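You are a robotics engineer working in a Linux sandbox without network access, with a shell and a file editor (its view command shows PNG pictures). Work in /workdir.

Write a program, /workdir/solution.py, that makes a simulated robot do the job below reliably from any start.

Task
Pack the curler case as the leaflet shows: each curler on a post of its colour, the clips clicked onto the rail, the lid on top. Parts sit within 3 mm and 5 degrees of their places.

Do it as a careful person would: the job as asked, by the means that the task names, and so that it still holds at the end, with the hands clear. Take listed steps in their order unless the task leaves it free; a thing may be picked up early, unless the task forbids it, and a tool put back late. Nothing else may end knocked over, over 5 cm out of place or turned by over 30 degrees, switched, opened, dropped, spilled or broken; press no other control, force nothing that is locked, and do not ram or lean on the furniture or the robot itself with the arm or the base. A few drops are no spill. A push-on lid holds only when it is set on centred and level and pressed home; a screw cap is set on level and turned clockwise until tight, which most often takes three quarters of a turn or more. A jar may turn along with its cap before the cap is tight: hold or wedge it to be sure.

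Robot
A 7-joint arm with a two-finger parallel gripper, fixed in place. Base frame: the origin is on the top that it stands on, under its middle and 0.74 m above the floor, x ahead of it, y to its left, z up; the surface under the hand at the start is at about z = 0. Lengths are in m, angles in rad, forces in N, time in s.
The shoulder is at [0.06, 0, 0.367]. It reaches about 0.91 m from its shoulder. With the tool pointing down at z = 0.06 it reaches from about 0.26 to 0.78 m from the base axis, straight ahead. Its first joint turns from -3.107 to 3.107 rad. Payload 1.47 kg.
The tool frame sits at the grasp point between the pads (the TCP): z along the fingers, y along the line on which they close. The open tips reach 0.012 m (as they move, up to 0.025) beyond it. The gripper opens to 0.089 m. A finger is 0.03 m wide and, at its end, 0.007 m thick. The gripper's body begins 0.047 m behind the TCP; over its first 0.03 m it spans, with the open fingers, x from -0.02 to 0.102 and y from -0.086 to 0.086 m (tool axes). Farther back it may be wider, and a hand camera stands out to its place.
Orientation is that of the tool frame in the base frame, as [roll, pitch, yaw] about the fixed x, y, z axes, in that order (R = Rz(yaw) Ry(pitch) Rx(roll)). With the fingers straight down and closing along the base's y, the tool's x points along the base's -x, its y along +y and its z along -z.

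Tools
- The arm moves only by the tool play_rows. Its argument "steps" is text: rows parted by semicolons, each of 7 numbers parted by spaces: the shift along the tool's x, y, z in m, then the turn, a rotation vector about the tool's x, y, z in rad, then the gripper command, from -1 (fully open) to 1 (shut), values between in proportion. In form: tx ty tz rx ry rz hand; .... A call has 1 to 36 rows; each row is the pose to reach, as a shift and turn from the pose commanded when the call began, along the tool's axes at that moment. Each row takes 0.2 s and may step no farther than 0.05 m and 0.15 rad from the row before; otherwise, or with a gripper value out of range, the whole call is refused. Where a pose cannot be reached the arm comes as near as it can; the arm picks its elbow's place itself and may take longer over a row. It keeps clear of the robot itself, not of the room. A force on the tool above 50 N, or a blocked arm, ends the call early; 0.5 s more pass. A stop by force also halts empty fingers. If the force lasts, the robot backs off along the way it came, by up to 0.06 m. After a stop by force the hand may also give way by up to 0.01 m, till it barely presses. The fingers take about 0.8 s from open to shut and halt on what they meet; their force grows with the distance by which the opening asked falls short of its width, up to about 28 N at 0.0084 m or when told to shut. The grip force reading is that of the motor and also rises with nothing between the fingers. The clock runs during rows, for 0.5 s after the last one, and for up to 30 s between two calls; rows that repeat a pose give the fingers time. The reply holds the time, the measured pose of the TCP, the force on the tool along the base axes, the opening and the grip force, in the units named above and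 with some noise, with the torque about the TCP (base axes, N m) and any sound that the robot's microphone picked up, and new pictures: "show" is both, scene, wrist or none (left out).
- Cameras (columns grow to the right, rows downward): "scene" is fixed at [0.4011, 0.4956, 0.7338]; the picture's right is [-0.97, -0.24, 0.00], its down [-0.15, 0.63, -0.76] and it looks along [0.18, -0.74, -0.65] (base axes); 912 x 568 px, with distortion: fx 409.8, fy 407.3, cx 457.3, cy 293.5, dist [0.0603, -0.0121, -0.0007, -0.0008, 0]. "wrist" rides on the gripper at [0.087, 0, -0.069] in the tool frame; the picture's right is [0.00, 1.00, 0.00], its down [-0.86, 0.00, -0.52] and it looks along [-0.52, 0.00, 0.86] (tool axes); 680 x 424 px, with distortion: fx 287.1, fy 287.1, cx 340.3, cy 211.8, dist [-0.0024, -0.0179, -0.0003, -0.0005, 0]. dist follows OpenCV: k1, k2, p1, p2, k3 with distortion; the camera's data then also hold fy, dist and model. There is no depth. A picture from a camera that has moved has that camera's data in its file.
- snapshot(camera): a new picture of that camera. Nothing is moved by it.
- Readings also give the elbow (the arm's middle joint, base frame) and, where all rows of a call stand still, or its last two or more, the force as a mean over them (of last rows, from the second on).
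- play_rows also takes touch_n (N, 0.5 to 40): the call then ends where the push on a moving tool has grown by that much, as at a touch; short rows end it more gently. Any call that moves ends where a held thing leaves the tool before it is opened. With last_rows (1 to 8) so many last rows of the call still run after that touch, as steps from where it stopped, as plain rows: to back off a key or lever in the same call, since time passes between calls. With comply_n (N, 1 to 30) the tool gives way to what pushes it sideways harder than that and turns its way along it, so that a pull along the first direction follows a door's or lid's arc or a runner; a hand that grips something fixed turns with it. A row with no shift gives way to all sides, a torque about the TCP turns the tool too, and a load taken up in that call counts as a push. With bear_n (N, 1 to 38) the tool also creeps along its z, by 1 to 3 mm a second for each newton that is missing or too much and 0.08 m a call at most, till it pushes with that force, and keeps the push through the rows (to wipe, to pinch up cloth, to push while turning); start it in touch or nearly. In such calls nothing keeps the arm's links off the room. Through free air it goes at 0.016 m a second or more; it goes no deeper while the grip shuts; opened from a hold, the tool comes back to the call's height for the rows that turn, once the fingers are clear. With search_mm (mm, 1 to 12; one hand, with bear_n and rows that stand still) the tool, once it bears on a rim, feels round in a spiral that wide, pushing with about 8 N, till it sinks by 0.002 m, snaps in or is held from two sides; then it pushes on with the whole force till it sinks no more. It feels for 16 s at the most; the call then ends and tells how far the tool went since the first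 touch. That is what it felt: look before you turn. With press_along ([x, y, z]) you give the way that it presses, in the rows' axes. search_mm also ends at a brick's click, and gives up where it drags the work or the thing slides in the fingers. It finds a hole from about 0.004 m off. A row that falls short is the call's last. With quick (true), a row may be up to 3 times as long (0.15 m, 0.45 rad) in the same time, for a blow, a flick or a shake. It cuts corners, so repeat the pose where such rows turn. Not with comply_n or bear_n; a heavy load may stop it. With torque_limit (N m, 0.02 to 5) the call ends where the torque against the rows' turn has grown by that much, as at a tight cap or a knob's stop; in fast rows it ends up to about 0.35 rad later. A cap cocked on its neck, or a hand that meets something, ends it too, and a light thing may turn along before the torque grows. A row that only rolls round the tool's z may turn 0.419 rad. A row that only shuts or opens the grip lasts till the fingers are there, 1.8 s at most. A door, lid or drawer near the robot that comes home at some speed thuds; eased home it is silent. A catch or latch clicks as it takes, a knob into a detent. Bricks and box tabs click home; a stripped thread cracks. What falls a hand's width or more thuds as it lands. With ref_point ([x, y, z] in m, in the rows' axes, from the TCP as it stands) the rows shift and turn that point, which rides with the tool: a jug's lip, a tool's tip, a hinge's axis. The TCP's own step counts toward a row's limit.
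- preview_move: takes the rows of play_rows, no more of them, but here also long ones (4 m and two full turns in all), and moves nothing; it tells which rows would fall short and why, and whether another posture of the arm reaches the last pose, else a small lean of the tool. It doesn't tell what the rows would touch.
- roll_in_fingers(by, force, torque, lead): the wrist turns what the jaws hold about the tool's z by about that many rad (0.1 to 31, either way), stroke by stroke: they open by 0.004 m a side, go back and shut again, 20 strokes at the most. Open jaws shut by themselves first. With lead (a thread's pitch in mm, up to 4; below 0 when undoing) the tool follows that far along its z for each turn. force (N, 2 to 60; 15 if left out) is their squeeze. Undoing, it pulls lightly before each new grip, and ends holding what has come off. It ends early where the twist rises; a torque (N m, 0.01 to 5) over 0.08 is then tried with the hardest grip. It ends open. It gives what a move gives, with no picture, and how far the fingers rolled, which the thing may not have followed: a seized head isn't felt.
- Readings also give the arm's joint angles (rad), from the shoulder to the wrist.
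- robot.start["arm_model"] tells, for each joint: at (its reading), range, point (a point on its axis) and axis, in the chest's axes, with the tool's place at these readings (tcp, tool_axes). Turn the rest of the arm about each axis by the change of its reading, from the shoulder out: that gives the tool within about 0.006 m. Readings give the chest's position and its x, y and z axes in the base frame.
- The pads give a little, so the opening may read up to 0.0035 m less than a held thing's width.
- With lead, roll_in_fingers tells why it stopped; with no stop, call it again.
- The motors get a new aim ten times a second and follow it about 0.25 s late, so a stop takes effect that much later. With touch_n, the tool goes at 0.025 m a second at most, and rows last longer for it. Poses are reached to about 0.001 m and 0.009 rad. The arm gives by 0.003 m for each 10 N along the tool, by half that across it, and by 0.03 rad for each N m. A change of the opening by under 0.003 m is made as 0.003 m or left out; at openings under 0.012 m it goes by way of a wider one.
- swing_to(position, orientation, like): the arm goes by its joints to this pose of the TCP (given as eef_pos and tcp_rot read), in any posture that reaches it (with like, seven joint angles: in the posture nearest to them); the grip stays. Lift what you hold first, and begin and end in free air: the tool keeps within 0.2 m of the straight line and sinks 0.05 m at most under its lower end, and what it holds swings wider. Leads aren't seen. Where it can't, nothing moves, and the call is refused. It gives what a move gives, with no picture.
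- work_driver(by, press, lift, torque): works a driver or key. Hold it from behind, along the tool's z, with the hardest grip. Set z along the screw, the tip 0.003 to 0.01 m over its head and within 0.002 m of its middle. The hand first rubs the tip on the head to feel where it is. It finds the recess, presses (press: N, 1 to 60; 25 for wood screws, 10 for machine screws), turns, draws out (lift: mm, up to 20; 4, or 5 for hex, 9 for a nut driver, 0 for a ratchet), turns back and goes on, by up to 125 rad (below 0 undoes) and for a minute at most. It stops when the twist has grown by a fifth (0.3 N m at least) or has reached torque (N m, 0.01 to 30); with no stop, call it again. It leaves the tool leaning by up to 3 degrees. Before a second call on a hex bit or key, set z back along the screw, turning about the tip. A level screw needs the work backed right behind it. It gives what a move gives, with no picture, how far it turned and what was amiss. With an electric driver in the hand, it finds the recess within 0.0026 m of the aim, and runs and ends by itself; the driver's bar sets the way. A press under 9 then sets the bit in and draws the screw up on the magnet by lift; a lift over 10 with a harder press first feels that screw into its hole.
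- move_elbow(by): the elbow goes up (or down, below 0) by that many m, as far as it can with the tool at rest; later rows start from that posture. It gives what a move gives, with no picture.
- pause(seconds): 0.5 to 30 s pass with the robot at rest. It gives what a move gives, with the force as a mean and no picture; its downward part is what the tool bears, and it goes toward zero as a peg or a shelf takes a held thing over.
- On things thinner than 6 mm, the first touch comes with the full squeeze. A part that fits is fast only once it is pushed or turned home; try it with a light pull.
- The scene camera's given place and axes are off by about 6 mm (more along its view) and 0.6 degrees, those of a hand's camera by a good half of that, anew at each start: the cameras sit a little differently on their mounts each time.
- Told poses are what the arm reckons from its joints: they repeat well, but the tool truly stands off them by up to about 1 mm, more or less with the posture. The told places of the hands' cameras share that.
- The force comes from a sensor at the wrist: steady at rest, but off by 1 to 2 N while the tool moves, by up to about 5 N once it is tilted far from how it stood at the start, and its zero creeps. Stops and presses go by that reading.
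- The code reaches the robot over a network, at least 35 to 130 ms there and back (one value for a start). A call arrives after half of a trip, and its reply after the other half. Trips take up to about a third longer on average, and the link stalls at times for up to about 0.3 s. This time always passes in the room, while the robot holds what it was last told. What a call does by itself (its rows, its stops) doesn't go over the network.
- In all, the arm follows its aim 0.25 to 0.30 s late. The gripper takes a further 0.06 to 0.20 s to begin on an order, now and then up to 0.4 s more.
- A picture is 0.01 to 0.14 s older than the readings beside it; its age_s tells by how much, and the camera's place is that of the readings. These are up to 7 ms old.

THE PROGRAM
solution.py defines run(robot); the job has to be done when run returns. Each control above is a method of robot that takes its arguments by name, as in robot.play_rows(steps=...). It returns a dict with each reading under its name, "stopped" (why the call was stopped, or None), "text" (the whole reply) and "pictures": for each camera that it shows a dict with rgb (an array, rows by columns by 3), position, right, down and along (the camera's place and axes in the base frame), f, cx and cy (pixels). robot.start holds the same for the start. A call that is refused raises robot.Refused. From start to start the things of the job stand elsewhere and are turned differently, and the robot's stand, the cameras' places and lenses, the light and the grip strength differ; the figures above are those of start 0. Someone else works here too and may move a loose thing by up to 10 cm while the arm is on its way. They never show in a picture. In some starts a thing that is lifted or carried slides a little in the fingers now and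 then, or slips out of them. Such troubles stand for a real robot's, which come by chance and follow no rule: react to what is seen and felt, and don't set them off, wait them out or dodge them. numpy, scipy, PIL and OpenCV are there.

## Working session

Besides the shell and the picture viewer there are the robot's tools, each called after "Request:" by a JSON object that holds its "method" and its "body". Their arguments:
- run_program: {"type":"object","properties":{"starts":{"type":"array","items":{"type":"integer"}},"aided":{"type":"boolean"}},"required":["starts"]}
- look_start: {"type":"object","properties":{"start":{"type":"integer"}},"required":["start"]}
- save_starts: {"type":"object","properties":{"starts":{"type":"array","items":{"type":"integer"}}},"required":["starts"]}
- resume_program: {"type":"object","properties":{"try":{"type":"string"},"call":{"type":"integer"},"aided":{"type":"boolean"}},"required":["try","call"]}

Start 0 reads:
time: 0.0
eef_pos: [0.3417, -0.205, 0.3009]
tcp_rot: [-3.141, -0.002, -3.14]
ft_force: [0.0, 0.0, 0.0]
moment: [0.0, 0.0, 0.0]
finger_gap: 0.0888
grasp_force: 0.0
joint angles: [-0.88, -0.393, 0.234, 2.496, 0.103, 1.031, 2.424]
elbow: [0.0279, 0.0579, 0.657]
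chest position: [0.0001, 0.0, 0.3669]
chest axes: [[1.0, 0.0004, 0.0], [-0.0004, 1.0, 0.0], [0.0, 0.0, 1.0]]
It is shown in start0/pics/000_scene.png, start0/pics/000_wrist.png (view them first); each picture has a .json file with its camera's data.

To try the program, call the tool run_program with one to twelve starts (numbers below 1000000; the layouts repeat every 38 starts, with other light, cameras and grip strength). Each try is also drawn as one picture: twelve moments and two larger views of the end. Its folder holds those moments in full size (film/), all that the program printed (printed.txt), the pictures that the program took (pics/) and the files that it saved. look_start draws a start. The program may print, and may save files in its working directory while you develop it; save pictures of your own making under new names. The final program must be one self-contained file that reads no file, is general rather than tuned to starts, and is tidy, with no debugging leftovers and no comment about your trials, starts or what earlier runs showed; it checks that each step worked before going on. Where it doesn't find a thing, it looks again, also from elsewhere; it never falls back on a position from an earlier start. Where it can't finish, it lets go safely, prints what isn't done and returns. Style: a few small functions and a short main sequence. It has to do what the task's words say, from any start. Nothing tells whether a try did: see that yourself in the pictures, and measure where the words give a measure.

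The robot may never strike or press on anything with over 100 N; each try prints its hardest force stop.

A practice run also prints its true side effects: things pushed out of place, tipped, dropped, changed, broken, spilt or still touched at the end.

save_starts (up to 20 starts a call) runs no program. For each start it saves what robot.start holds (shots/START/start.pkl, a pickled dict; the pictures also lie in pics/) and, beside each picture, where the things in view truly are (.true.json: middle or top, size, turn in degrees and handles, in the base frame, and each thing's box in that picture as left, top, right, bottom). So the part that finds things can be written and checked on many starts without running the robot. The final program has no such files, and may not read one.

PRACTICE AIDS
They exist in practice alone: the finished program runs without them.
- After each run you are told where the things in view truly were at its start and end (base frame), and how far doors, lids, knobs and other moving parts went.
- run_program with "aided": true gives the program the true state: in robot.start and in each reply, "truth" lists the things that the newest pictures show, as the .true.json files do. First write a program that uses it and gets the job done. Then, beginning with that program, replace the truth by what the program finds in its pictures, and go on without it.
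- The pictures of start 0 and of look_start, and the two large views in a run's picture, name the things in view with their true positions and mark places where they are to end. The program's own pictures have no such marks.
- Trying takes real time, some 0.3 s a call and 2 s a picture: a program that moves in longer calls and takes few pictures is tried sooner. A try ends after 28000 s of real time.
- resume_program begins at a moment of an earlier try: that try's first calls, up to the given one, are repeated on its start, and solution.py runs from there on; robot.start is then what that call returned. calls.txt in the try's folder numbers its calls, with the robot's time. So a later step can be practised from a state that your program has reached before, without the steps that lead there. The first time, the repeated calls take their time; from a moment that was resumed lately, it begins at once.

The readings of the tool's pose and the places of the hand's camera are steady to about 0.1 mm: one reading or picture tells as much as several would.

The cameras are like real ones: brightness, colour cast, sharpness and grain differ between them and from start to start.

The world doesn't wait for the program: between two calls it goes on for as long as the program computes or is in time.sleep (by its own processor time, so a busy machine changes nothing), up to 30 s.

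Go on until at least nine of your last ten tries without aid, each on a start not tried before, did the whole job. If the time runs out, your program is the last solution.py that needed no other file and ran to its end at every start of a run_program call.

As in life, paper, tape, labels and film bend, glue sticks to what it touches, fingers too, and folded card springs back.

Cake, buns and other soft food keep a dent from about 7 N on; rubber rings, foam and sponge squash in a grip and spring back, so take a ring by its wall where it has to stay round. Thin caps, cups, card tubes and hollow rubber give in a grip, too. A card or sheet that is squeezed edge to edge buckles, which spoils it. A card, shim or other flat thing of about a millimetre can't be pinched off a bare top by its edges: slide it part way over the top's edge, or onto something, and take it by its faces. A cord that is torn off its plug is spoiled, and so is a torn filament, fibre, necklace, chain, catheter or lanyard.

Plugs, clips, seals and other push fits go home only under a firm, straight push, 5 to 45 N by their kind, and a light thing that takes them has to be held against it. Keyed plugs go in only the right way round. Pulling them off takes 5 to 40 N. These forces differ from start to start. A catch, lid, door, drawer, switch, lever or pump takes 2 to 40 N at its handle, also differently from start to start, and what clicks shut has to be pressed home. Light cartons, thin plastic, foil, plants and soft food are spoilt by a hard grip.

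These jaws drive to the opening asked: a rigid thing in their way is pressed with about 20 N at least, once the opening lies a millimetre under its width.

```bash
cd /workdir; ls -laR . | head -50; cat start0/pics/*.json
```

```text
.:
total 16
drwxr-xr-x  4 agent agent 4096 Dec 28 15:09 .
drwxr-xr-x 22 root  root  4096 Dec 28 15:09 ..
drwxr-xr-x  2 agent agent 4096 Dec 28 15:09 pics
drwxr-xr-x  3 agent agent 4096 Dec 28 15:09 start0

./pics:
total 8
drwxr-xr-x 2 agent agent 4096 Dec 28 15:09 .
drwxr-xr-x 4 agent agent 4096 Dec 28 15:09 ..

./start0:
total 12
drwxr-xr-x 3 agent agent 4096 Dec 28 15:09 .
drwxr-xr-x 4 agent agent 4096 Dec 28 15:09 ..
drwxr-xr-x 2 agent agent 4096 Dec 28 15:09 pics

./start0/pics:
total 1368
drwxr-xr-x 2 agent agent   4096 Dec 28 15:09 .
drwxr-xr-x 3 agent agent   4096 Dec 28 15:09 ..
-rw-r--r-- 1 agent agent    277 Jan  1  1970 000_scene.json
-rw-r--r-- 1 agent agent 855959 Jan  1  1970 000_scene.png
-rw-r--r-- 1 agent agent    277 Jan  1  1970 000_wrist.json
-rw-r--r-- 1 agent agent 527066 Jan  1  1970 000_wrist.png
{"position": [0.4011, 0.4956, 0.7338], "right": [-0.9715, -0.2372, 0.0], "down": [-0.153, 0.6266, -0.7642], "along": [0.1812, -0.7424, -0.645], "f": 409.8, "cx": 457.3, "cy": 293.5, "fy": 407.3, "dist": [0.0603, -0.0121, -0.0007, -0.0008, 0], "model": "radial", "age_s": 0.099}{"position": [0.2545, -0.2057, 0.3706], "right": [-0.0022, 1.0, -0.0011], "down": [0.8567, 0.0025, 0.5158], "along": [0.5158, 0.0003, -0.8567], "f": 287.1, "cx": 340.3, "cy": 211.8, "fy": 287.1, "dist": [-0.0024, -0.0179, -0.0003, -0.0005, 0], "model": "radial", "age_s": 0.03}
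```

View /workdir/start0/pics/000_scene.png

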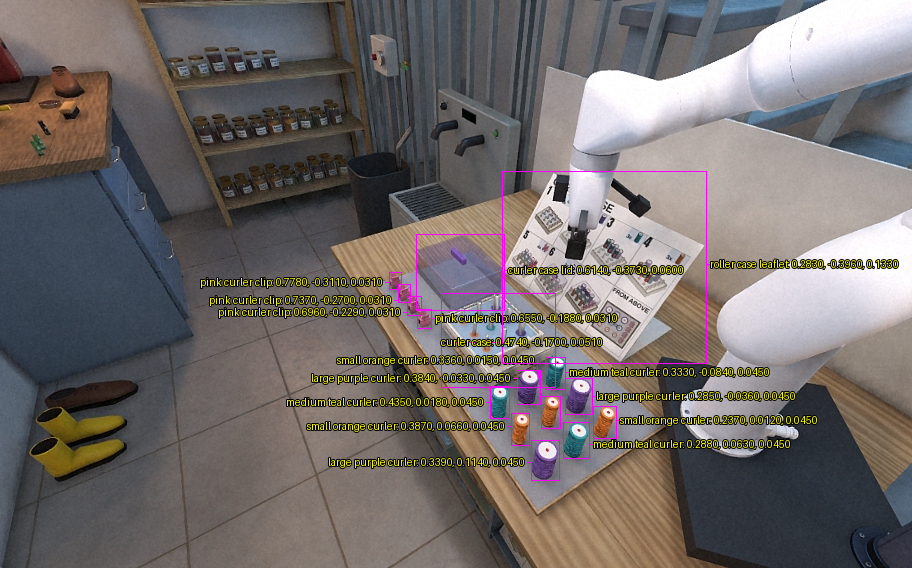

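View /workdir/start0/pics/000_wrist.png

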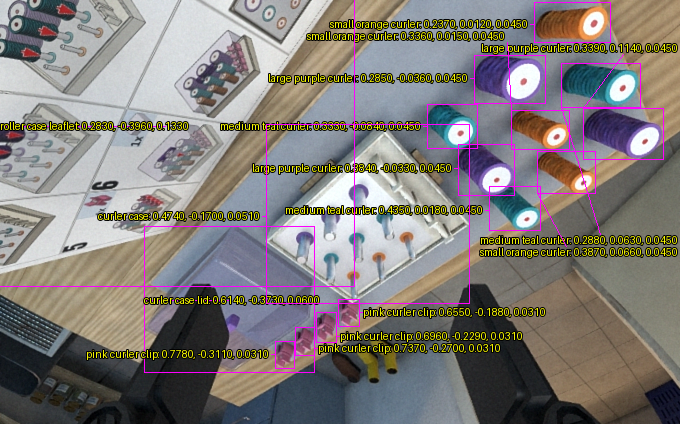

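Request:
{"method": "save_starts", "body": {"starts": [0,1,2,3,4,5,6,7,8,9,10,11,12,13,14,15,16,17,18,19]}}

```text
shots/0: start.pkl, pics/000_scene.true.json, pics/000_wrist.true.json
shots/1: start.pkl, pics/000_scene.true.json, pics/000_wrist.true.json
shots/2: start.pkl, pics/000_scene.true.json, pics/000_wrist.true.json
shots/3: start.pkl, pics/000_scene.true.json, pics/000_wrist.true.json
shots/4: start.pkl, pics/000_scene.true.json, pics/000_wrist.true.json
shots/5: start.pkl, pics/000_scene.true.json, pics/000_wrist.true.json
shots/6: start.pkl, pics/000_scene.true.json, pics/000_wrist.true.json
shots/7: start.pkl, pics/000_scene.true.json, pics/000_wrist.true.json
shots/8: start.pkl, pics/000_scene.true.json, pics/000_wrist.true.json
shots/9: start.pkl, pics/000_scene.true.json, pics/000_wrist.true.json
shots/10: start.pkl, pics/000_scene.true.json, pics/000_wrist.true.json
shots/11: start.pkl, pics/000_scene.true.json, pics/000_wrist.true.json
shots/12: start.pkl, pics/000_scene.true.json, pics/000_wrist.true.json
shots/13: start.pkl, pics/000_scene.true.json, pics/000_wrist.true.json
shots/14: start.pkl, pics/000_scene.true.json, pics/000_wrist.true.json
shots/15: start.pkl, pics/000_scene.true.json, pics/000_wrist.true.json
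shots/16: start.pkl, pics/000_scene.true.json, pics/000_wrist.true.json
shots/17: start.pkl, pics/000_scene.true.json, pics/000_wrist.true.json
shots/18: start.pkl, pics/000_scene.true.json, pics/000_wrist.true.json
shots/19: start.pkl, pics/000_scene.true.json, pics/000_wrist.true.json
```

```bash
cd /workdir; ls -R shots | head -30; cat shots/0/pics/*.true.json; nproc; free -g; python3 -c "import cv2,scipy,numpy;print(cv2.__version__,scipy.__version__,numpy.__version__)"; pip list 2>/dev/null
```

```text
shots:
0
1
10
11
12
13
14
15
16
17
18
19
2
3
4
5
6
7
8
9

shots/0:
pics
start.pkl

shots/0/pics:
000_scene.json
000_scene.png
000_scene.true.json
{"time_s": 0.0, "things": [{"name": "large purple curler", "centre": [0.339, 0.114, 0.045], "size": [0.038, 0.036, 0.066], "yaw": 135.0, "tilt": 0, "foot_top_z": [0.012, 0.078], "box": [531, 440, 559, 480]}, {"name": "large purple curler", "centre": [0.384, -0.033, 0.045], "size": [0.038, 0.036, 0.066], "yaw": 135.0, "tilt": 0, "foot_top_z": [0.012, 0.078], "box": [517, 370, 540, 404]}, {"name": "large purple curler", "centre": [0.285, -0.036, 0.045], "size": [0.038, 0.036, 0.066], "yaw": 135.0, "tilt": 0, "foot_top_z": [0.012, 0.078], "box": [565, 378, 592, 414]}, {"name": "medium teal curler", "centre": [0.435, 0.018, 0.045], "size": [0.032, 0.03, 0.066], "yaw": 135.0, "tilt": 0, "foot_top_z": [0.012, 0.078], "box": [490, 386, 509, 418]}, {"name": "medium teal curler", "centre": [0.288, 0.063, 0.045], "size": [0.032, 0.03, 0.066], "yaw": 135.0, "tilt": 0, "foot_top_z": [0.012, 0.078], "box": [563, 422, 589, 458]}, {"name": "medium teal curler", "centre": [0.333, -0.084, 0.045], "size": [0.032, 0.03, 0.066], "yaw": 135.0, "tilt": 0, "foot_top_z": [0.012, 0.078], "box": [545, 357, 565, 389]}, {"name": "small orange curler",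 "centre": [0.387, 0.066, 0.045], "size": [0.026, 0.025, 0.066], "yaw": 135.0, "tilt": 0, "foot_top_z": [0.012, 0.078], "box": [511, 413, 529, 445]}, {"name": "small orange curler", "centre": [0.336, 0.015, 0.045], "size": [0.026, 0.025, 0.066], "yaw": 135.0, "tilt": 0, "foot_top_z": [0.012, 0.078], "box": [541, 396, 560, 428]}, {"name": "small orange curler", "centre": [0.237, 0.012, 0.045], "size": [0.026, 0.025, 0.066], "yaw": 135.0, "tilt": 0, "foot_top_z": [0.012, 0.078], "box": [593, 406, 616, 438]}, {"name": "curler case lid", "centre": [0.614, -0.373, 0.06], "size": [0.202, 0.162, 0.095], "yaw": 135.0, "tilt": 0, "foot_top_z": [0.012, 0.107], "box": [416, 234, 504, 310]}, {"name": "pink curler clip", "centre": [0.778, -0.311, 0.031], "size": [0.024, 0.026, 0.037], "yaw": 135.0, "tilt": 0, "foot_top_z": [0.012, 0.049], "box": [389, 272, 401, 289]}, {"name": "pink curler clip", "centre": [0.737, -0.27, 0.031], "size": [0.024, 0.026, 0.037], "yaw": 135.0, "tilt": 0, "foot_top_z": [0.012, 0.049], "box": [398, 284, 410, 302]}, {"name": "pink curler clip", "centre": [0.696, -0.229, 0.031], "size": [0.024, 0.026, 0.037], "yaw": 135.0, "tilt": 0, "foot_top_z": [0.012, 0.049], "box": [407, 296, 421, 315]}, {"name": "pink curler clip", "centre": [0.655, -0.188, 0.031], "size": [0.024, 0.026, 0.037], "yaw": 135.0, "tilt": 0, "foot_top_z": [0.012, 0.049], "box": [417, 309, 431, 328]}, {"name": "roller case leaflet", "centre": [0.283, -0.396, 0.133], "size": [0.42, 0.193, 0.265], "yaw": 139.0, "tilt": 0, "foot_top_z": [0.0, 0.265], "box": [502, 171, 706, 363]}, {"name": "curler case", "centre": [0.474, -0.17, 0.051], "size": [0.212, 0.172, 0.078], "yaw": 135.0, "tilt": 0, "foot_top_z": [0.012, 0.09], "box": [441, 293, 555, 387]}]}{"time_s": 0.0, "things": [{"name": "large purple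 curler", "centre": [0.339, 0.114, 0.045], "size": [0.038, 0.036, 0.066], "yaw": 135.0, "tilt": 0, "foot_top_z": [0.012, 0.078], "box": [583, 108, 663, 159]}, {"name": "large purple curler", "centre": [0.384, -0.033, 0.045], "size": [0.038, 0.036, 0.066], "yaw": 135.0, "tilt": 0, "foot_top_z": [0.012, 0.078], "box": [458, 144, 514, 195]}, {"name": "large purple curler", "centre": [0.285, -0.036, 0.045], "size": [0.038, 0.036, 0.066], "yaw": 135.0, "tilt": 0, "foot_top_z": [0.012, 0.078], "box": [474, 55, 545, 103]}, {"name": "medium teal curler", "centre": [0.435, 0.018, 0.045], "size": [0.032, 0.03, 0.066], "yaw": 135.0, "tilt": 0, "foot_top_z": [0.012, 0.078], "box": [489, 186, 540, 230]}, {"name": "medium teal curler", "centre": [0.288, 0.063, 0.045], "size": [0.032, 0.03, 0.066], "yaw": 135.0, "tilt": 0, "foot_top_z": [0.012, 0.078], "box": [561, 63, 640, 107]}, {"name": "medium teal curler", "centre": [0.333, -0.084, 0.045], "size": [0.032, 0.03, 0.066], "yaw": 135.0, "tilt": 0, "foot_top_z": [0.012, 0.078], "box": [427, 104, 477, 148]}, {"name": "small orange curler", "centre": [0.387, 0.066, 0.045], "size": [0.026, 0.025, 0.066], "yaw": 135.0, "tilt": 0, "foot_top_z": [0.012, 0.078], "box": [537, 151, 595, 193]}, {"name": "small orange curler", "centre": [0.336, 0.015, 0.045], "size": [0.026, 0.025, 0.066], "yaw": 135.0, "tilt": 0, "foot_top_z": [0.012, 0.078], "box": [511, 110, 569, 149]}, {"name": "small orange curler", "centre": [0.237, 0.012, 0.045], "size": [0.026, 0.025, 0.066], "yaw": 135.0, "tilt": 0, "foot_top_z": [0.012, 0.078], "box": [534, 2, 610, 42]}, {"name": "curler case lid", "centre": [0.614, -0.373, 0.06], "size": [0.202, 0.162, 0.095], "yaw": 135.0, "tilt": 0, "foot_top_z": [0.012, 0.107], "box": [144, 226, 314, 372]}, {"name": "pink curler clip",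 "centre": [0.778, -0.311, 0.031], "size": [0.024, 0.026, 0.037], "yaw": 135.0, "tilt": 0, "foot_top_z": [0.012, 0.049], "box": [275, 341, 294, 368]}, {"name": "pink curler clip", "centre": [0.737, -0.27, 0.031], "size": [0.024, 0.026, 0.037], "yaw": 135.0, "tilt": 0, "foot_top_z": [0.012, 0.049], "box": [295, 327, 314, 355]}, {"name": "pink curler clip", "centre": [0.696, -0.229, 0.031], "size": [0.024, 0.026, 0.037], "yaw": 135.0, "tilt": 0, "foot_top_z": [0.012, 0.049], "box": [316, 312, 336, 342]}, {"name": "pink curler clip", "centre": [0.655, -0.188, 0.031], "size": [0.024, 0.026, 0.037], "yaw": 135.0, "tilt": 0, "foot_top_z": [0.012, 0.049], "box": [338, 299, 359, 326]}, {"name": "roller case leaflet", "centre": [0.283, -0.396, 0.133], "size": [0.42, 0.193, 0.265], "yaw": 139.0, "tilt": 0, "foot_top_z": [0.0, 0.265], "box": [-24, -29, 354, 286]}, {"name": "curler case", "centre": [0.474, -0.17, 0.051], "size": [0.212, 0.172, 0.078], "yaw": 135.0, "tilt": 0, "foot_top_z": [0.012, 0.09], "box": [266, 124, 469, 303]}]}2
               total        used        free      shared  buff/cache   available
Mem:               3           0           3           0           0           3
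Swap:              0           0           0
4.12.0 1.16.1 2.3.5
```

```bash
cd /workdir; python3 -c "
import json,pickle
for s in range(20):
    d=pickle.load(open(f'shots/{s}/start.pkl','rb'))
    if s==0:
        print({k:v for k,v in d.items() if k!='pictures'})
        print({k:{a:b for a,b in v.items() if a!='rgb'} for k,v in d['pictures'].items()})
    t=json.load(open(f'shots/{s}/pics/000_scene.true.json'))
    print('==',s,d['eef_pos'],d['tcp_rot'],d['pictures']['scene']['position'],d['pictures']['scene']['rgb'].shape,d['pictures']['wrist']['rgb'].shape,d['pictures']['wrist']['f'])
    from collections import Counter
    print(dict(Counter(x['name'] for x in t['things'])))
    seen=set()
    for x in t['things']:
        if 'case' in x['name'] or ('clip' in x['name']): print('  ',x['name'],x['centre'],x['size'],x['yaw'],x['foot_top_z'])
"
```

```text
{'stopped': None, 'text': 'time: 0.0\neef_pos: [0.3417, -0.205, 0.3009]\ntcp_rot: [-3.141, -0.002, -3.14]\nft_force: [0.0, 0.0, 0.0]\nmoment: [0.0, 0.0, 0.0]\nfinger_gap: 0.0888\ngrasp_force: 0.0\njoint angles: [-0.88, -0.393, 0.234, 2.496, 0.103, 1.031, 2.424]\nelbow: [0.0279, 0.0579, 0.657]\nchest position: [0.0001, 0.0, 0.3669]\nchest axes: [[1.0, 0.0004, 0.0], [-0.0004, 1.0, 0.0], [0.0, 0.0, 1.0]]', 'time': 0.0, 'eef_pos': [0.3417, -0.205, 0.3009], 'tcp_rot': [-3.141, -0.002, -3.14], 'ft_force': [0.0, 0.0, 0.0], 'moment': [0.0, 0.0, 0.0], 'finger_gap': 0.0888, 'grasp_force': 0.0, 'joint angles': [-0.88, -0.393, 0.234, 2.496, 0.103, 1.031, 2.424], 'elbow': [0.0279, 0.0579, 0.657], 'chest position': [0.0001, 0.0, 0.3669], 'chest axes': [[1.0, 0.0004, 0.0], [-0.0004, 1.0, 0.0], [0.0, 0.0, 1.0]], 'arm_model': {'at': [-0.88052, -0.3934, 0.23405, 2.49565, 0.1021, 1.03236, 2.42356], 'range': [[-3.05433, 3.05433], [-2.02458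, 2.05949], [-3.05433, 3.05433], [-0.05236, 3.15905], [-3.05433, 3.05433], [-1.65806, 3.10669], [-3.05433, 3.05433]], 'point': [[0.06, 0.0, 0.0], [0.06, 0.0, 0.0], [-0.0115, 0.0866, 0.2707], [0.0279, 0.058, 0.2902], [0.2846, -0.1552, 0.1807], [0.2846, -0.1552, 0.1807], [0.3418, -0.2051, 0.0836]], 'axis': [[0.0, 0.0, 1.0], [0.7711, 0.6368, 0.0], [-0.2441, 0.2956, 0.9236], [0.6136, 0.7846, -0.0889], [0.6469, -0.5641, -0.5131], [0.6566, 0.7543, -0.0014], [-0.0012, -0.0009, -1.0]], 'slides': [False, False, False, False, False, False, False], 'tcp': [0.3416, -0.2053, -0.0662], 'tool_axes': [[-1.0, -0.0018, 0.0012], [-0.0018, 1.0, -0.0009], [-0.0012, -0.0009, -1.0]]}}
{'scene': {'position': array([0.4011, 0.4956, 0.7338]), 'right': array([-0.9715, -0.2372,  0.    ]), 'down': array([-0.153 ,  0.6266, -0.7642]), 'along': array([ 0.1812, -0.7424, -0.645 ]), 'f': 409.8, 'cx': 457.3, 'cy': 293.5, 'fy': 407.3, 'dist': array([ 0.0603, -0.0121, -0.0007, -0.0008,  0.    ]), 'model': 'radial', 'age_s': 0.099}, 'wrist': {'position': array([ 0.2545, -0.2057,  0.3706]), 'right': array([-0.0022,  1.    , -0.0011]), 'down': array([0.8567, 0.0025, 0.5158]), 'along': array([ 5.158e-01,  3.000e-04, -8.567e-01]), 'f': 287.1, 'cx': 340.3, 'cy': 211.8, 'fy': 287.1, 'dist': array([-0.0024, -0.0179, -0.0003, -0.0005,  0.    ]), 'model': 'radial', 'age_s': 0.03}}
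== 0 [0.3417, -0.205, 0.3009] [-3.141, -0.002, -3.14] [0.4011 0.4956 0.7338] (568, 912, 3) (424, 680, 3) 287.1
{'large purple curler': 3, 'medium teal curler': 3, 'small orange curler': 3, 'curler case lid': 1, 'pink curler clip': 4, 'roller case leaflet': 1, 'curler case': 1}
   curler case lid [0.614, -0.373, 0.06] [0.202, 0.162, 0.095] 135.0 [0.012, 0.107]
   pink curler clip [0.778, -0.311, 0.031] [0.024, 0.026, 0.037] 135.0 [0.012, 0.049]
   pink curler clip [0.737, -0.27, 0.031] [0.024, 0.026, 0.037] 135.0 [0.012, 0.049]
   pink curler clip [0.696, -0.229, 0.031] [0.024, 0.026, 0.037] 135.0 [0.012, 0.049]
   pink curler clip [0.655, -0.188, 0.031] [0.024, 0.026, 0.037] 135.0 [0.012, 0.049]
   roller case leaflet [0.283, -0.396, 0.133] [0.42, 0.193, 0.265] 139.0 [0.0, 0.265]
   curler case [0.474, -0.17, 0.051] [0.212, 0.172, 0.078] 135.0 [0.012, 0.09]
== 1 [0.3781, -0.3505, 0.3137] [-3.142, 0.0, -3.14] [0.2184 0.6449 0.7354] (568, 912, 3) (424, 680, 3) 287.1
{'large purple curler': 3, 'medium teal curler': 3, 'small orange curler': 3, 'curler case lid': 1, 'pink curler clip': 4, 'roller case leaflet': 1, 'curler case': 1}
   curler case lid [0.614, -0.373, 0.06] [0.202, 0.162, 0.095] 135.0 [0.012, 0.107]
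   pink curler clip [0.778, -0.311, 0.031] [0.024, 0.026, 0.037] 135.0 [0.012, 0.049]
   pink curler clip [0.737, -0.27, 0.031] [0.024, 0.026, 0.037] 135.0 [0.012, 0.049]
   pink curler clip [0.696, -0.229, 0.031] [0.024, 0.026, 0.037] 135.0 [0.012, 0.049]
   pink curler clip [0.655, -0.188, 0.031] [0.024, 0.026, 0.037] 135.0 [0.012, 0.049]
   roller case leaflet [0.234, -0.337, 0.133] [0.42, 0.193, 0.265] 136.0 [0.0, 0.265]
   curler case [0.474, -0.17, 0.051] [0.212, 0.172, 0.078] 135.0 [0.012, 0.09]
== 2 [0.3962, 0.2393, 0.3451] [3.141, 0.0, -3.141] [ 0.2198 -0.6458  0.7336] (568, 912, 3) (424, 680, 3) 287.1
{'large purple curler': 3, 'medium teal curler': 3, 'small orange curler': 3, 'curler case lid': 1, 'pink curler clip': 4}
   curler case lid [0.614, -0.373, 0.06] [0.202, 0.162, 0.095] 135.0 [0.012, 0.107]
   pink curler clip [0.778, -0.311, 0.031] [0.024, 0.026, 0.037] 135.0 [0.012, 0.049]
   pink curler clip [0.737, -0.27, 0.031] [0.024, 0.026, 0.037] 135.0 [0.012, 0.049]
   pink curler clip [0.696, -0.229, 0.031] [0.024, 0.026, 0.037] 135.0 [0.012, 0.049]
   pink curler clip [0.655, -0.188, 0.031] [0.024, 0.026, 0.037] 135.0 [0.012, 0.049]
== 3 [0.426, -0.1812, 0.3203] [-3.142, 0.0, 3.142] [ 0.2195 -0.6464  0.733 ] (568, 912, 3) (424, 680, 3) 287.1
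{'large purple curler': 3, 'medium teal curler': 3, 'small orange curler': 3, 'curler case lid': 1, 'pink curler clip': 4, 'curler case': 1, 'roller case work board': 1}
   curler case lid [0.614, -0.373, 0.06] [0.202, 0.162, 0.095] 135.0 [0.012, 0.107]
   pink curler clip [0.778, -0.311, 0.031] [0.024, 0.026, 0.037] 135.0 [0.012, 0.049]
   pink curler clip [0.737, -0.27, 0.031] [0.024, 0.026, 0.037] 135.0 [0.012, 0.049]
   pink curler clip [0.696, -0.229, 0.031] [0.024, 0.026, 0.037] 135.0 [0.012, 0.049]
   pink curler clip [0.655, -0.188, 0.031] [0.024, 0.026, 0.037] 135.0 [0.012, 0.049]
   curler case [0.474, -0.17, 0.051] [0.212, 0.172, 0.078] 135.0 [0.012, 0.09]
   roller case work board [0.474, -0.17, 0.009] [0.7, 0.32, 0.018] 135.0 [0.0, 0.018]
== 4 [0.4397, -0.0555, 0.2876] [-3.141, 0.0, 3.141] [0.2184 0.4957 0.734 ] (568, 912, 3) (424, 680, 3) 287.1
{'large purple curler': 3, 'medium teal curler': 3, 'small orange curler': 3, 'curler case lid': 1, 'pink curler clip': 4, 'curler case': 1, 'roller case work board': 1}
   curler case lid [0.614, -0.373, 0.06] [0.202, 0.162, 0.095] 135.0 [0.012, 0.107]
   pink curler clip [0.778, -0.311, 0.031] [0.024, 0.026, 0.037] 135.0 [0.012, 0.049]
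   pink curler clip [0.737, -0.27, 0.031] [0.024, 0.026, 0.037] 135.0 [0.012, 0.049]
   pink curler clip [0.696, -0.229, 0.031] [0.024, 0.026, 0.037] 135.0 [0.012, 0.049]
   pink curler clip [0.655, -0.188, 0.031] [0.024, 0.026, 0.037] 135.0 [0.012, 0.049]
   curler case [0.474, -0.17, 0.051] [0.212, 0.172, 0.078] 135.0 [0.012, 0.09]
   roller case work board [0.474, -0.17, 0.009] [0.7, 0.32, 0.018] 135.0 [0.0, 0.018]
== 5 [0.4902, -0.2122, 0.2841] [3.141, 0.0, -3.139] [ 0.2204 -0.6468  0.7328] (568, 912, 3) (424, 680, 3) 287.1
{'large purple curler': 3, 'medium teal curler': 3, 'small orange curler': 3, 'curler case lid': 1, 'pink curler clip': 4, 'curler case': 1, 'roller case work board': 1}
   curler case lid [0.614, -0.373, 0.06] [0.202, 0.162, 0.095] 135.0 [0.012, 0.107]
   pink curler clip [0.778, -0.311, 0.031] [0.024, 0.026, 0.037] 135.0 [0.012, 0.049]
   pink curler clip [0.737, -0.27, 0.031] [0.024, 0.026, 0.037] 135.0 [0.012, 0.049]
   pink curler clip [0.696, -0.229, 0.031] [0.024, 0.026, 0.037] 135.0 [0.012, 0.049]
   pink curler clip [0.655, -0.188, 0.031] [0.024, 0.026, 0.037] 135.0 [0.012, 0.049]
   curler case [0.474, -0.17, 0.051] [0.212, 0.172, 0.078] 135.0 [0.012, 0.09]
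   roller case work board [0.474, -0.17, 0.009] [0.7, 0.32, 0.018] 135.0 [0.0, 0.018]
== 6 [0.4627, -0.0041, 0.3083] [-3.141, 0.0, 3.141] [0.4025 0.6461 0.574 ] (568, 912, 3) (424, 680, 3) 287.1
{'large purple curler': 3, 'medium teal curler': 3, 'small orange curler': 3, 'curler case lid': 1, 'pink curler clip': 4, 'curler case': 1, 'roller case work board': 1}
   curler case lid [0.614, -0.373, 0.06] [0.202, 0.162, 0.095] 135.0 [0.012, 0.107]
   pink curler clip [0.778, -0.311, 0.031] [0.024, 0.026, 0.037] 135.0 [0.012, 0.049]
   pink curler clip [0.737, -0.27, 0.031] [0.024, 0.026, 0.037] 135.0 [0.012, 0.049]
   pink curler clip [0.696, -0.229, 0.031] [0.024, 0.026, 0.037] 135.0 [0.012, 0.049]
   pink curler clip [0.655, -0.188, 0.031] [0.024, 0.026, 0.037] 135.0 [0.012, 0.049]
   curler case [0.474, -0.17, 0.051] [0.212, 0.172, 0.078] 135.0 [0.012, 0.09]
   roller case work board [0.474, -0.17, 0.009] [0.7, 0.32, 0.018] 135.0 [0.0, 0.018]
== 7 [0.3324, 0.1595, 0.3066] [3.142, 0.002, 3.14] [ 0.2192 -0.4957  0.7337] (568, 912, 3) (424, 680, 3) 287.1
{'large purple curler': 3, 'medium teal curler': 3, 'small orange curler': 3, 'curler case lid': 1, 'pink curler clip': 4}
   curler case lid [0.614, -0.373, 0.06] [0.202, 0.162, 0.095] 135.0 [0.012, 0.107]
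   pink curler clip [0.778, -0.311, 0.031] [0.024, 0.026, 0.037] 135.0 [0.012, 0.049]
   pink curler clip [0.737, -0.27, 0.031] [0.024, 0.026, 0.037] 135.0 [0.012, 0.049]
   pink curler clip [0.696, -0.229, 0.031] [0.024, 0.026, 0.037] 135.0 [0.012, 0.049]
   pink curler clip [0.655, -0.188, 0.031] [0.024, 0.026, 0.037] 135.0 [0.012, 0.049]
== 8 [0.4261, 0.0097, 0.3484] [3.139, 0.002, 3.141] [0.3984 0.645  0.5749] (568, 912, 3) (424, 680, 3) 287.1
{'large purple curler': 3, 'medium teal curler': 3, 'small orange curler': 3, 'curler case lid': 1, 'pink curler clip': 4, 'curler case': 1, 'roller case work board': 1}
   curler case lid [0.614, -0.373, 0.06] [0.202, 0.162, 0.095] 135.0 [0.012, 0.107]
   pink curler clip [0.778, -0.311, 0.031] [0.024, 0.026, 0.037] 135.0 [0.012, 0.049]
   pink curler clip [0.737, -0.27, 0.031] [0.024, 0.026, 0.037] 135.0 [0.012, 0.049]
   pink curler clip [0.696, -0.229, 0.031] [0.024, 0.026, 0.037] 135.0 [0.012, 0.049]
   pink curler clip [0.655, -0.188, 0.031] [0.024, 0.026, 0.037] 135.0 [0.012, 0.049]
   curler case [0.474, -0.17, 0.051] [0.212, 0.172, 0.078] 135.0 [0.012, 0.09]
   roller case work board [0.474, -0.17, 0.009] [0.7, 0.32, 0.018] 135.0 [0.0, 0.018]
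== 9 [0.4486, 0.0645, 0.3382] [-3.141, 0.0, -3.14] [ 0.4001 -0.4957  0.5737] (568, 912, 3) (424, 680, 3) 287.1
{'large purple curler': 3, 'medium teal curler': 3, 'small orange curler': 3, 'curler case lid': 1, 'pink curler clip': 4, 'curler case': 1, 'roller case work board': 1}
   curler case lid [0.614, -0.373, 0.06] [0.202, 0.162, 0.095] 135.0 [0.012, 0.107]
   pink curler clip [0.778, -0.311, 0.031] [0.024, 0.026, 0.037] 135.0 [0.012, 0.049]
   pink curler clip [0.737, -0.27, 0.031] [0.024, 0.026, 0.037] 135.0 [0.012, 0.049]
   pink curler clip [0.696, -0.229, 0.031] [0.024, 0.026, 0.037] 135.0 [0.012, 0.049]
   pink curler clip [0.655, -0.188, 0.031] [0.024, 0.026, 0.037] 135.0 [0.012, 0.049]
   curler case [0.474, -0.17, 0.051] [0.212, 0.172, 0.078] 135.0 [0.012, 0.09]
   roller case work board [0.474, -0.17, 0.009] [0.7, 0.32, 0.018] 135.0 [0.0, 0.018]
== 10 [0.4477, 0.0488, 0.2758] [-3.134, 0.0, -3.135] [ 0.22   -0.497   0.7326] (568, 912, 3) (424, 680, 3) 287.1
{'large purple curler': 3, 'medium teal curler': 3, 'small orange curler': 3, 'curler case lid': 1, 'pink curler clip': 4, 'curler case': 1, 'roller case work board': 1}
   curler case lid [0.614, -0.373, 0.06] [0.202, 0.162, 0.095] 135.0 [0.012, 0.107]
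   pink curler clip [0.778, -0.311, 0.031] [0.024, 0.026, 0.037] 135.0 [0.012, 0.049]
   pink curler clip [0.737, -0.27, 0.031] [0.024, 0.026, 0.037] 135.0 [0.012, 0.049]
   pink curler clip [0.696, -0.229, 0.031] [0.024, 0.026, 0.037] 135.0 [0.012, 0.049]
   pink curler clip [0.655, -0.188, 0.031] [0.024, 0.026, 0.037] 135.0 [0.012, 0.049]
   curler case [0.474, -0.17, 0.051] [0.212, 0.172, 0.078] 135.0 [0.012, 0.09]
   roller case work board [0.474, -0.17, 0.009] [0.7, 0.32, 0.018] 135.0 [0.0, 0.018]
== 11 [0.4059, -0.2225, 0.3595] [-3.141, 0.0, -3.14] [ 0.2241 -0.648   0.7339] (568, 912, 3) (424, 680, 3) 287.1
{'large purple curler': 3, 'medium teal curler': 3, 'small orange curler': 3, 'curler case lid': 1, 'pink curler clip': 4, 'curler case': 1, 'roller case leaflet': 1}
   curler case lid [0.614, -0.373, 0.06] [0.202, 0.162, 0.095] 135.0 [0.012, 0.107]
   pink curler clip [0.778, -0.311, 0.031] [0.024, 0.026, 0.037] 135.0 [0.012, 0.049]
   pink curler clip [0.737, -0.27, 0.031] [0.024, 0.026, 0.037] 135.0 [0.012, 0.049]
   pink curler clip [0.696, -0.229, 0.031] [0.024, 0.026, 0.037] 135.0 [0.012, 0.049]
   pink curler clip [0.655, -0.188, 0.031] [0.024, 0.026, 0.037] 135.0 [0.012, 0.049]
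   curler case [0.474, -0.17, 0.051] [0.212, 0.172, 0.078] 135.0 [0.012, 0.09]
   roller case leaflet [0.268, -0.406, 0.133] [0.42, 0.193, 0.265] 145.0 [0.0, 0.265]
== 12 [0.2518, -0.336, 0.304] [-3.142, 0.0, -3.14] [0.2204 0.496  0.7334] (568, 912, 3) (424, 680, 3) 287.1
{'large purple curler': 3, 'medium teal curler': 3, 'small orange curler': 3, 'curler case lid': 1, 'pink curler clip': 4, 'roller case leaflet': 1, 'curler case': 1}
   curler case lid [0.614, -0.373, 0.06] [0.202, 0.162, 0.095] 135.0 [0.012, 0.107]
   pink curler clip [0.778, -0.311, 0.031] [0.024, 0.026, 0.037] 135.0 [0.012, 0.049]
   pink curler clip [0.737, -0.27, 0.031] [0.024, 0.026, 0.037] 135.0 [0.012, 0.049]
   pink curler clip [0.696, -0.229, 0.031] [0.024, 0.026, 0.037] 135.0 [0.012, 0.049]
   pink curler clip [0.655, -0.188, 0.031] [0.024, 0.026, 0.037] 135.0 [0.012, 0.049]
   roller case leaflet [0.201, -0.36, 0.133] [0.42, 0.193, 0.265] 131.0 [0.0, 0.265]
   curler case [0.474, -0.17, 0.051] [0.212, 0.172, 0.078] 135.0 [0.012, 0.09]
== 13 [0.4358, -0.1562, 0.3187] [-3.142, 0.0, -3.14] [ 0.2219 -0.4976  0.7326] (568, 912, 3) (424, 680, 3) 287.1
{'large purple curler': 3, 'medium teal curler': 3, 'small orange curler': 3, 'curler case lid': 1, 'pink curler clip': 4, 'curler case': 1, 'roller case work board': 1}
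   curler case lid [0.614, -0.373, 0.06] [0.202, 0.162, 0.095] 135.0 [0.012, 0.107]
   pink curler clip [0.778, -0.311, 0.031] [0.024, 0.026, 0.037] 135.0 [0.012, 0.049]
   pink curler clip [0.737, -0.27, 0.031] [0.024, 0.026, 0.037] 135.0 [0.012, 0.049]
   pink curler clip [0.696, -0.229, 0.031] [0.024, 0.026, 0.037] 135.0 [0.012, 0.049]
   pink curler clip [0.655, -0.188, 0.031] [0.024, 0.026, 0.037] 135.0 [0.012, 0.049]
   curler case [0.474, -0.17, 0.051] [0.212, 0.172, 0.078] 135.0 [0.012, 0.09]
   roller case work board [0.474, -0.17, 0.009] [0.7, 0.32, 0.018] 135.0 [0.0, 0.018]
== 14 [0.4701, 0.2533, 0.2666] [-3.141, 0.0, -3.142] [ 0.2205 -0.4967  0.7328] (568, 912, 3) (424, 680, 3) 287.1
{'large purple curler': 3, 'medium teal curler': 3, 'small orange curler': 3, 'curler case lid': 1, 'pink curler clip': 4}
   curler case lid [0.614, -0.373, 0.06] [0.202, 0.162, 0.095] 135.0 [0.012, 0.107]
   pink curler clip [0.778, -0.311, 0.031] [0.024, 0.026, 0.037] 135.0 [0.012, 0.049]
   pink curler clip [0.737, -0.27, 0.031] [0.024, 0.026, 0.037] 135.0 [0.012, 0.049]
   pink curler clip [0.696, -0.229, 0.031] [0.024, 0.026, 0.037] 135.0 [0.012, 0.049]
   pink curler clip [0.655, -0.188, 0.031] [0.024, 0.026, 0.037] 135.0 [0.012, 0.049]
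== 15 [0.4285, 0.1556, 0.3265] [-3.141, 0.0, -3.14] [ 0.2198 -0.6451  0.7344] (568, 912, 3) (424, 680, 3) 287.1
{'large purple curler': 3, 'medium teal curler': 3, 'small orange curler': 3, 'curler case lid': 1, 'pink curler clip': 4, 'curler case': 1}
   curler case lid [0.614, -0.373, 0.06] [0.202, 0.162, 0.095] 135.0 [0.012, 0.107]
   pink curler clip [0.778, -0.311, 0.031] [0.024, 0.026, 0.037] 135.0 [0.012, 0.049]
   pink curler clip [0.737, -0.27, 0.031] [0.024, 0.026, 0.037] 135.0 [0.012, 0.049]
   pink curler clip [0.696, -0.229, 0.031] [0.024, 0.026, 0.037] 135.0 [0.012, 0.049]
   pink curler clip [0.655, -0.188, 0.031] [0.024, 0.026, 0.037] 135.0 [0.012, 0.049]
   curler case [0.474, -0.17, 0.051] [0.212, 0.172, 0.078] 135.0 [0.012, 0.09]
== 16 [0.4764, 0.2408, 0.2817] [-3.141, -0.002, 3.141] [ 0.2194 -0.4965  0.7329] (568, 912, 3) (424, 680, 3) 287.1
{'large purple curler': 3, 'medium teal curler': 3, 'small orange curler': 3, 'curler case lid': 1, 'pink curler clip': 4}
   curler case lid [0.614, -0.373, 0.06] [0.202, 0.162, 0.095] 135.0 [0.012, 0.107]
   pink curler clip [0.778, -0.311, 0.031] [0.024, 0.026, 0.037] 135.0 [0.012, 0.049]
   pink curler clip [0.737, -0.27, 0.031] [0.024, 0.026, 0.037] 135.0 [0.012, 0.049]
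   pink curler clip [0.696, -0.229, 0.031] [0.024, 0.026, 0.037] 135.0 [0.012, 0.049]
   pink curler clip [0.655, -0.188, 0.031] [0.024, 0.026, 0.037] 135.0 [0.012, 0.049]
== 17 [0.3138, -0.3781, 0.3665] [-3.142, 0.0, 3.141] [0.2184 0.6455 0.7343] (568, 912, 3) (424, 680, 3) 287.1
{'large purple curler': 3, 'medium teal curler': 3, 'small orange curler': 3, 'curler case lid': 1, 'pink curler clip': 4, 'roller case leaflet': 1, 'curler case': 1}
   curler case lid [0.614, -0.373, 0.06] [0.202, 0.162, 0.095] 135.0 [0.012, 0.107]
   pink curler clip [0.778, -0.311, 0.031] [0.024, 0.026, 0.037] 135.0 [0.012, 0.049]
   pink curler clip [0.737, -0.27, 0.031] [0.024, 0.026, 0.037] 135.0 [0.012, 0.049]
   pink curler clip [0.696, -0.229, 0.031] [0.024, 0.026, 0.037] 135.0 [0.012, 0.049]
   pink curler clip [0.655, -0.188, 0.031] [0.024, 0.026, 0.037] 135.0 [0.012, 0.049]
   roller case leaflet [0.215, -0.367, 0.133] [0.42, 0.193, 0.265] 127.0 [0.0, 0.265]
   curler case [0.474, -0.17, 0.051] [0.212, 0.172, 0.078] 135.0 [0.012, 0.09]
== 18 [0.4335, -0.1628, 0.3608] [-3.14, 0.0, -3.14] [ 0.2228 -0.4996  0.7325] (568, 912, 3) (424, 680, 3) 287.1
{'large purple curler': 3, 'medium teal curler': 3, 'small orange curler': 3, 'curler case lid': 1, 'pink curler clip': 4, 'curler case': 1, 'roller case work board': 1}
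   curler case lid [0.614, -0.373, 0.06] [0.202, 0.162, 0.095] 135.0 [0.012, 0.107]
   pink curler clip [0.778, -0.311, 0.031] [0.024, 0.026, 0.037] 135.0 [0.012, 0.049]
   pink curler clip [0.737, -0.27, 0.031] [0.024, 0.026, 0.037] 135.0 [0.012, 0.049]
   pink curler clip [0.696, -0.229, 0.031] [0.024, 0.026, 0.037] 135.0 [0.012, 0.049]
   pink curler clip [0.655, -0.188, 0.031] [0.024, 0.026, 0.037] 135.0 [0.012, 0.049]
   curler case [0.474, -0.17, 0.051] [0.212, 0.172, 0.078] 135.0 [0.012, 0.09]
   roller case work board [0.474, -0.17, 0.009] [0.7, 0.32, 0.018] 135.0 [0.0, 0.018]
== 19 [0.4488, -0.1146, 0.3503] [-3.142, 0.0, -3.14] [0.4005 0.4953 0.5742] (568, 912, 3) (424, 680, 3) 287.1
{'large purple curler': 3, 'medium teal curler': 3, 'small orange curler': 3, 'curler case lid': 1, 'pink curler clip': 4, 'curler case': 1, 'roller case work board': 1}
   curler case lid [0.614, -0.373, 0.06] [0.202, 0.162, 0.095] 135.0 [0.012, 0.107]
   pink curler clip [0.778, -0.311, 0.031] [0.024, 0.026, 0.037] 135.0 [0.012, 0.049]
   pink curler clip [0.737, -0.27, 0.031] [0.024, 0.026, 0.037] 135.0 [0.012, 0.049]
   pink curler clip [0.696, -0.229, 0.031] [0.024, 0.026, 0.037] 135.0 [0.012, 0.049]
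   pink curler clip [0.655, -0.188, 0.031] [0.024, 0.026, 0.037] 135.0 [0.012, 0.049]
   curler case [0.474, -0.17, 0.051] [0.212, 0.172, 0.078] 135.0 [0.012, 0.09]
   roller case work board [0.474, -0.17, 0.009] [0.7, 0.32, 0.018] 135.0 [0.0, 0.018]
```

Request:
{"method": "save_starts", "body": {"starts": [20,21,22,23,24,25,26,27,28,29,30,31,32,33,34,35,36,37]}}

```text
shots/20: start.pkl, pics/000_scene.true.json, pics/000_wrist.true.json
shots/21: start.pkl, pics/000_scene.true.json, pics/000_wrist.true.json
shots/22: start.pkl, pics/000_scene.true.json, pics/000_wrist.true.json
shots/23: start.pkl, pics/000_scene.true.json, pics/000_wrist.true.json
shots/24: start.pkl, pics/000_scene.true.json, pics/000_wrist.true.json
shots/25: start.pkl, pics/000_scene.true.json, pics/000_wrist.true.json
shots/26: start.pkl, pics/000_scene.true.json, pics/000_wrist.true.json
shots/27: start.pkl, pics/000_scene.true.json, pics/000_wrist.true.json
shots/28: start.pkl, pics/000_scene.true.json, pics/000_wrist.true.json
shots/29: start.pkl, pics/000_scene.true.json, pics/000_wrist.true.json
shots/30: start.pkl, pics/000_scene.true.json, pics/000_wrist.true.json
shots/31: start.pkl, pics/000_scene.true.json, pics/000_wrist.true.json
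shots/32: start.pkl, pics/000_scene.true.json, pics/000_wrist.true.json
shots/33: start.pkl, pics/000_scene.true.json, pics/000_wrist.true.json
shots/34: start.pkl, pics/000_scene.true.json, pics/000_wrist.true.json
shots/35: start.pkl, pics/000_scene.true.json, pics/000_wrist.true.json
shots/36: start.pkl, pics/000_scene.true.json, pics/000_wrist.true.json
shots/37: start.pkl, pics/000_scene.true.json, pics/000_wrist.true.json
```

```bash
cd /workdir; python3 -c "
import json,pickle
for s in range(38):
    d=pickle.load(open(f'shots/{s}/start.pkl','rb'))
    T={}
    for c in ('scene','wrist'):
        for x in json.load(open(f'shots/{s}/pics/000_{c}.true.json'))['things']:
            T[(x['name'],tuple(x['centre']))]=x
    def g(n): return [(v['centre'][:2],v['yaw']) for k,v in T.items() if k[0]==n]
    print(s,d['eef_pos'],g('curler case'),g('curler case lid'),g('roller case leaflet'),g('large purple curler')[0],g('pink curler clip')[0])
"
```

```text
0 [0.3417, -0.205, 0.3009] [([0.474, -0.17], 135.0)] [([0.614, -0.373], 135.0)] [([0.283, -0.396], 139.0)] ([0.339, 0.114], 135.0) ([0.778, -0.311], 135.0)
1 [0.3781, -0.3505, 0.3137] [([0.474, -0.17], 135.0)] [([0.614, -0.373], 135.0)] [([0.234, -0.337], 136.0)] ([0.339, 0.114], 135.0) ([0.778, -0.311], 135.0)
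2 [0.3962, 0.2393, 0.3451] [] [([0.614, -0.373], 135.0)] [] ([0.339, 0.114], 135.0) ([0.778, -0.311], 135.0)
3 [0.426, -0.1812, 0.3203] [([0.474, -0.17], 135.0)] [([0.614, -0.373], 135.0)] [] ([0.339, 0.114], 135.0) ([0.778, -0.311], 135.0)
4 [0.4397, -0.0555, 0.2876] [([0.474, -0.17], 135.0)] [([0.614, -0.373], 135.0)] [] ([0.339, 0.114], 135.0) ([0.778, -0.311], 135.0)
5 [0.4902, -0.2122, 0.2841] [([0.474, -0.17], 135.0)] [([0.614, -0.373], 135.0)] [] ([0.339, 0.114], 135.0) ([0.778, -0.311], 135.0)
6 [0.4627, -0.0041, 0.3083] [([0.474, -0.17], 135.0)] [([0.614, -0.373], 135.0)] [] ([0.339, 0.114], 135.0) ([0.778, -0.311], 135.0)
7 [0.3324, 0.1595, 0.3066] [] [([0.614, -0.373], 135.0)] [] ([0.339, 0.114], 135.0) ([0.778, -0.311], 135.0)
8 [0.4261, 0.0097, 0.3484] [([0.474, -0.17], 135.0)] [([0.614, -0.373], 135.0)] [] ([0.339, 0.114], 135.0) ([0.778, -0.311], 135.0)
9 [0.4486, 0.0645, 0.3382] [([0.474, -0.17], 135.0)] [([0.614, -0.373], 135.0)] [] ([0.339, 0.114], 135.0) ([0.778, -0.311], 135.0)
10 [0.4477, 0.0488, 0.2758] [([0.474, -0.17], 135.0)] [([0.614, -0.373], 135.0)] [] ([0.339, 0.114], 135.0) ([0.778, -0.311], 135.0)
11 [0.4059, -0.2225, 0.3595] [([0.474, -0.17], 135.0)] [([0.614, -0.373], 135.0)] [([0.268, -0.406], 145.0)] ([0.339, 0.114], 135.0) ([0.778, -0.311], 135.0)
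12 [0.2518, -0.336, 0.304] [([0.474, -0.17], 135.0)] [([0.614, -0.373], 135.0)] [([0.201, -0.36], 131.0)] ([0.339, 0.114], 135.0) ([0.778, -0.311], 135.0)
13 [0.4358, -0.1562, 0.3187] [([0.474, -0.17], 135.0)] [([0.614, -0.373], 135.0)] [] ([0.339, 0.114], 135.0) ([0.778, -0.311], 135.0)
14 [0.4701, 0.2533, 0.2666] [] [([0.614, -0.373], 135.0)] [] ([0.339, 0.114], 135.0) ([0.778, -0.311], 135.0)
15 [0.4285, 0.1556, 0.3265] [([0.474, -0.17], 135.0)] [([0.614, -0.373], 135.0)] [] ([0.339, 0.114], 135.0) ([0.778, -0.311], 135.0)
16 [0.4764, 0.2408, 0.2817] [] [([0.614, -0.373], 135.0)] [] ([0.339, 0.114], 135.0) ([0.778, -0.311], 135.0)
17 [0.3138, -0.3781, 0.3665] [([0.474, -0.17], 135.0)] [([0.614, -0.373], 135.0)] [([0.215, -0.367], 127.0)] ([0.339, 0.114], 135.0) ([0.778, -0.311], 135.0)
18 [0.4335, -0.1628, 0.3608] [([0.474, -0.17], 135.0)] [([0.614, -0.373], 135.0)] [] ([0.339, 0.114], 135.0) ([0.778, -0.311], 135.0)
19 [0.4488, -0.1146, 0.3503] [([0.474, -0.17], 135.0)] [([0.614, -0.373], 135.0)] [] ([0.339, 0.114], 135.0) ([0.778, -0.311], 135.0)
20 [0.4146, -0.2089, 0.3413] [([0.474, -0.17], 135.0)] [([0.614, -0.373], 135.0)] [] ([0.339, 0.114], 135.0) ([0.778, -0.311], 135.0)
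21 [0.3423, 0.1243, 0.3603] [] [([0.614, -0.373], 135.0)] [] ([0.339, 0.114], 135.0) ([0.778, -0.311], 135.0)
22 [0.4235, -0.2834, 0.3286] [([0.474, -0.17], 135.0)] [([0.614, -0.373], 135.0)] [([0.216, -0.376], 127.0)] ([0.339, 0.114], 135.0) ([0.778, -0.311], 135.0)
23 [0.4659, -0.1218, 0.2713] [([0.474, -0.17], 135.0)] [([0.614, -0.373], 135.0)] [] ([0.339, 0.114], 135.0) ([0.778, -0.311], 135.0)
24 [0.4593, -0.1749, 0.3164] [([0.474, -0.17], 135.0)] [([0.614, -0.373], 135.0)] [] ([0.339, 0.114], 135.0) ([0.778, -0.311], 135.0)
25 [0.4587, 0.0623, 0.3317] [([0.474, -0.17], 135.0)] [([0.614, -0.373], 135.0)] [] ([0.339, 0.114], 135.0) ([0.778, -0.311], 135.0)
26 [0.3381, 0.1249, 0.3357] [([0.474, -0.17], 135.0)] [([0.614, -0.373], 135.0)] [] ([0.339, 0.114], 135.0) ([0.778, -0.311], 135.0)
27 [0.2838, -0.3484, 0.2778] [([0.474, -0.17], 135.0)] [([0.614, -0.373], 135.0)] [([0.278, -0.44], 121.0)] ([0.339, 0.114], 135.0) ([0.778, -0.311], 135.0)
28 [0.3165, -0.1726, 0.3115] [([0.474, -0.17], 135.0)] [([0.614, -0.373], 135.0)] [] ([0.339, 0.114], 135.0) ([0.778, -0.311], 135.0)
29 [0.3937, -0.2428, 0.3703] [([0.474, -0.17], 135.0)] [([0.614, -0.373], 135.0)] [([0.258, -0.398], 140.0)] ([0.339, 0.114], 135.0) ([0.778, -0.311], 135.0)
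30 [0.4623, 0.0228, 0.3489] [([0.474, -0.17], 135.0)] [([0.614, -0.373], 135.0)] [] ([0.339, 0.114], 135.0) ([0.778, -0.311], 135.0)
31 [0.3033, -0.3365, 0.3684] [([0.474, -0.17], 135.0)] [([0.614, -0.373], 135.0)] [([0.266, -0.427], 144.0)] ([0.339, 0.114], 135.0) ([0.778, -0.311], 135.0)
32 [0.4587, 0.0644, 0.3459] [([0.474, -0.17], 135.0)] [([0.614, -0.373], 135.0)] [] ([0.339, 0.114], 135.0) ([0.778, -0.311], 135.0)
33 [0.4459, 0.0107, 0.2996] [([0.474, -0.17], 135.0)] [([0.614, -0.373], 135.0)] [] ([0.339, 0.114], 135.0) ([0.778, -0.311], 135.0)
34 [0.462, 0.0222, 0.2662] [([0.474, -0.17], 135.0)] [([0.614, -0.373], 135.0)] [] ([0.339, 0.114], 135.0) ([0.778, -0.311], 135.0)
35 [0.4628, 0.0047, 0.3279] [([0.474, -0.17], 135.0)] [([0.614, -0.373], 135.0)] [] ([0.339, 0.114], 135.0) ([0.778, -0.311], 135.0)
36 [0.4562, 0.0805, 0.2805] [([0.474, -0.17], 135.0)] [([0.614, -0.373], 135.0)] [] ([0.339, 0.114], 135.0) ([0.778, -0.311], 135.0)
37 [0.2813, -0.3475, 0.2636] [([0.474, -0.17], 135.0)] [([0.614, -0.373], 135.0)] [([0.293, -0.434], 145.0)] ([0.339, 0.114], 135.0) ([0.778, -0.311], 135.0)
```

```bash
cd /workdir; mkdir -p dev; python3 -c "
import cv2,numpy as np
ims=[cv2.resize(cv2.imread(f'shots/{s}/pics/000_wrist.png'),(510,318)) for s in (2,3,4,6,9,10,13,19,23)]
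cv2.imwrite('dev/m.png',np.vstack([np.hstack(ims[i:i+3]) for i in (0,3,6)]))
ims=[cv2.resize(cv2.imread(f'shots/{s}/pics/000_scene.png'),(684,426)) for s in (2,6,9,19)]
cv2.imwrite('dev/m2.png',np.vstack([np.hstack(ims[i:i+2]) for i in (0,2)]))
"
```

```text
(no output)
```

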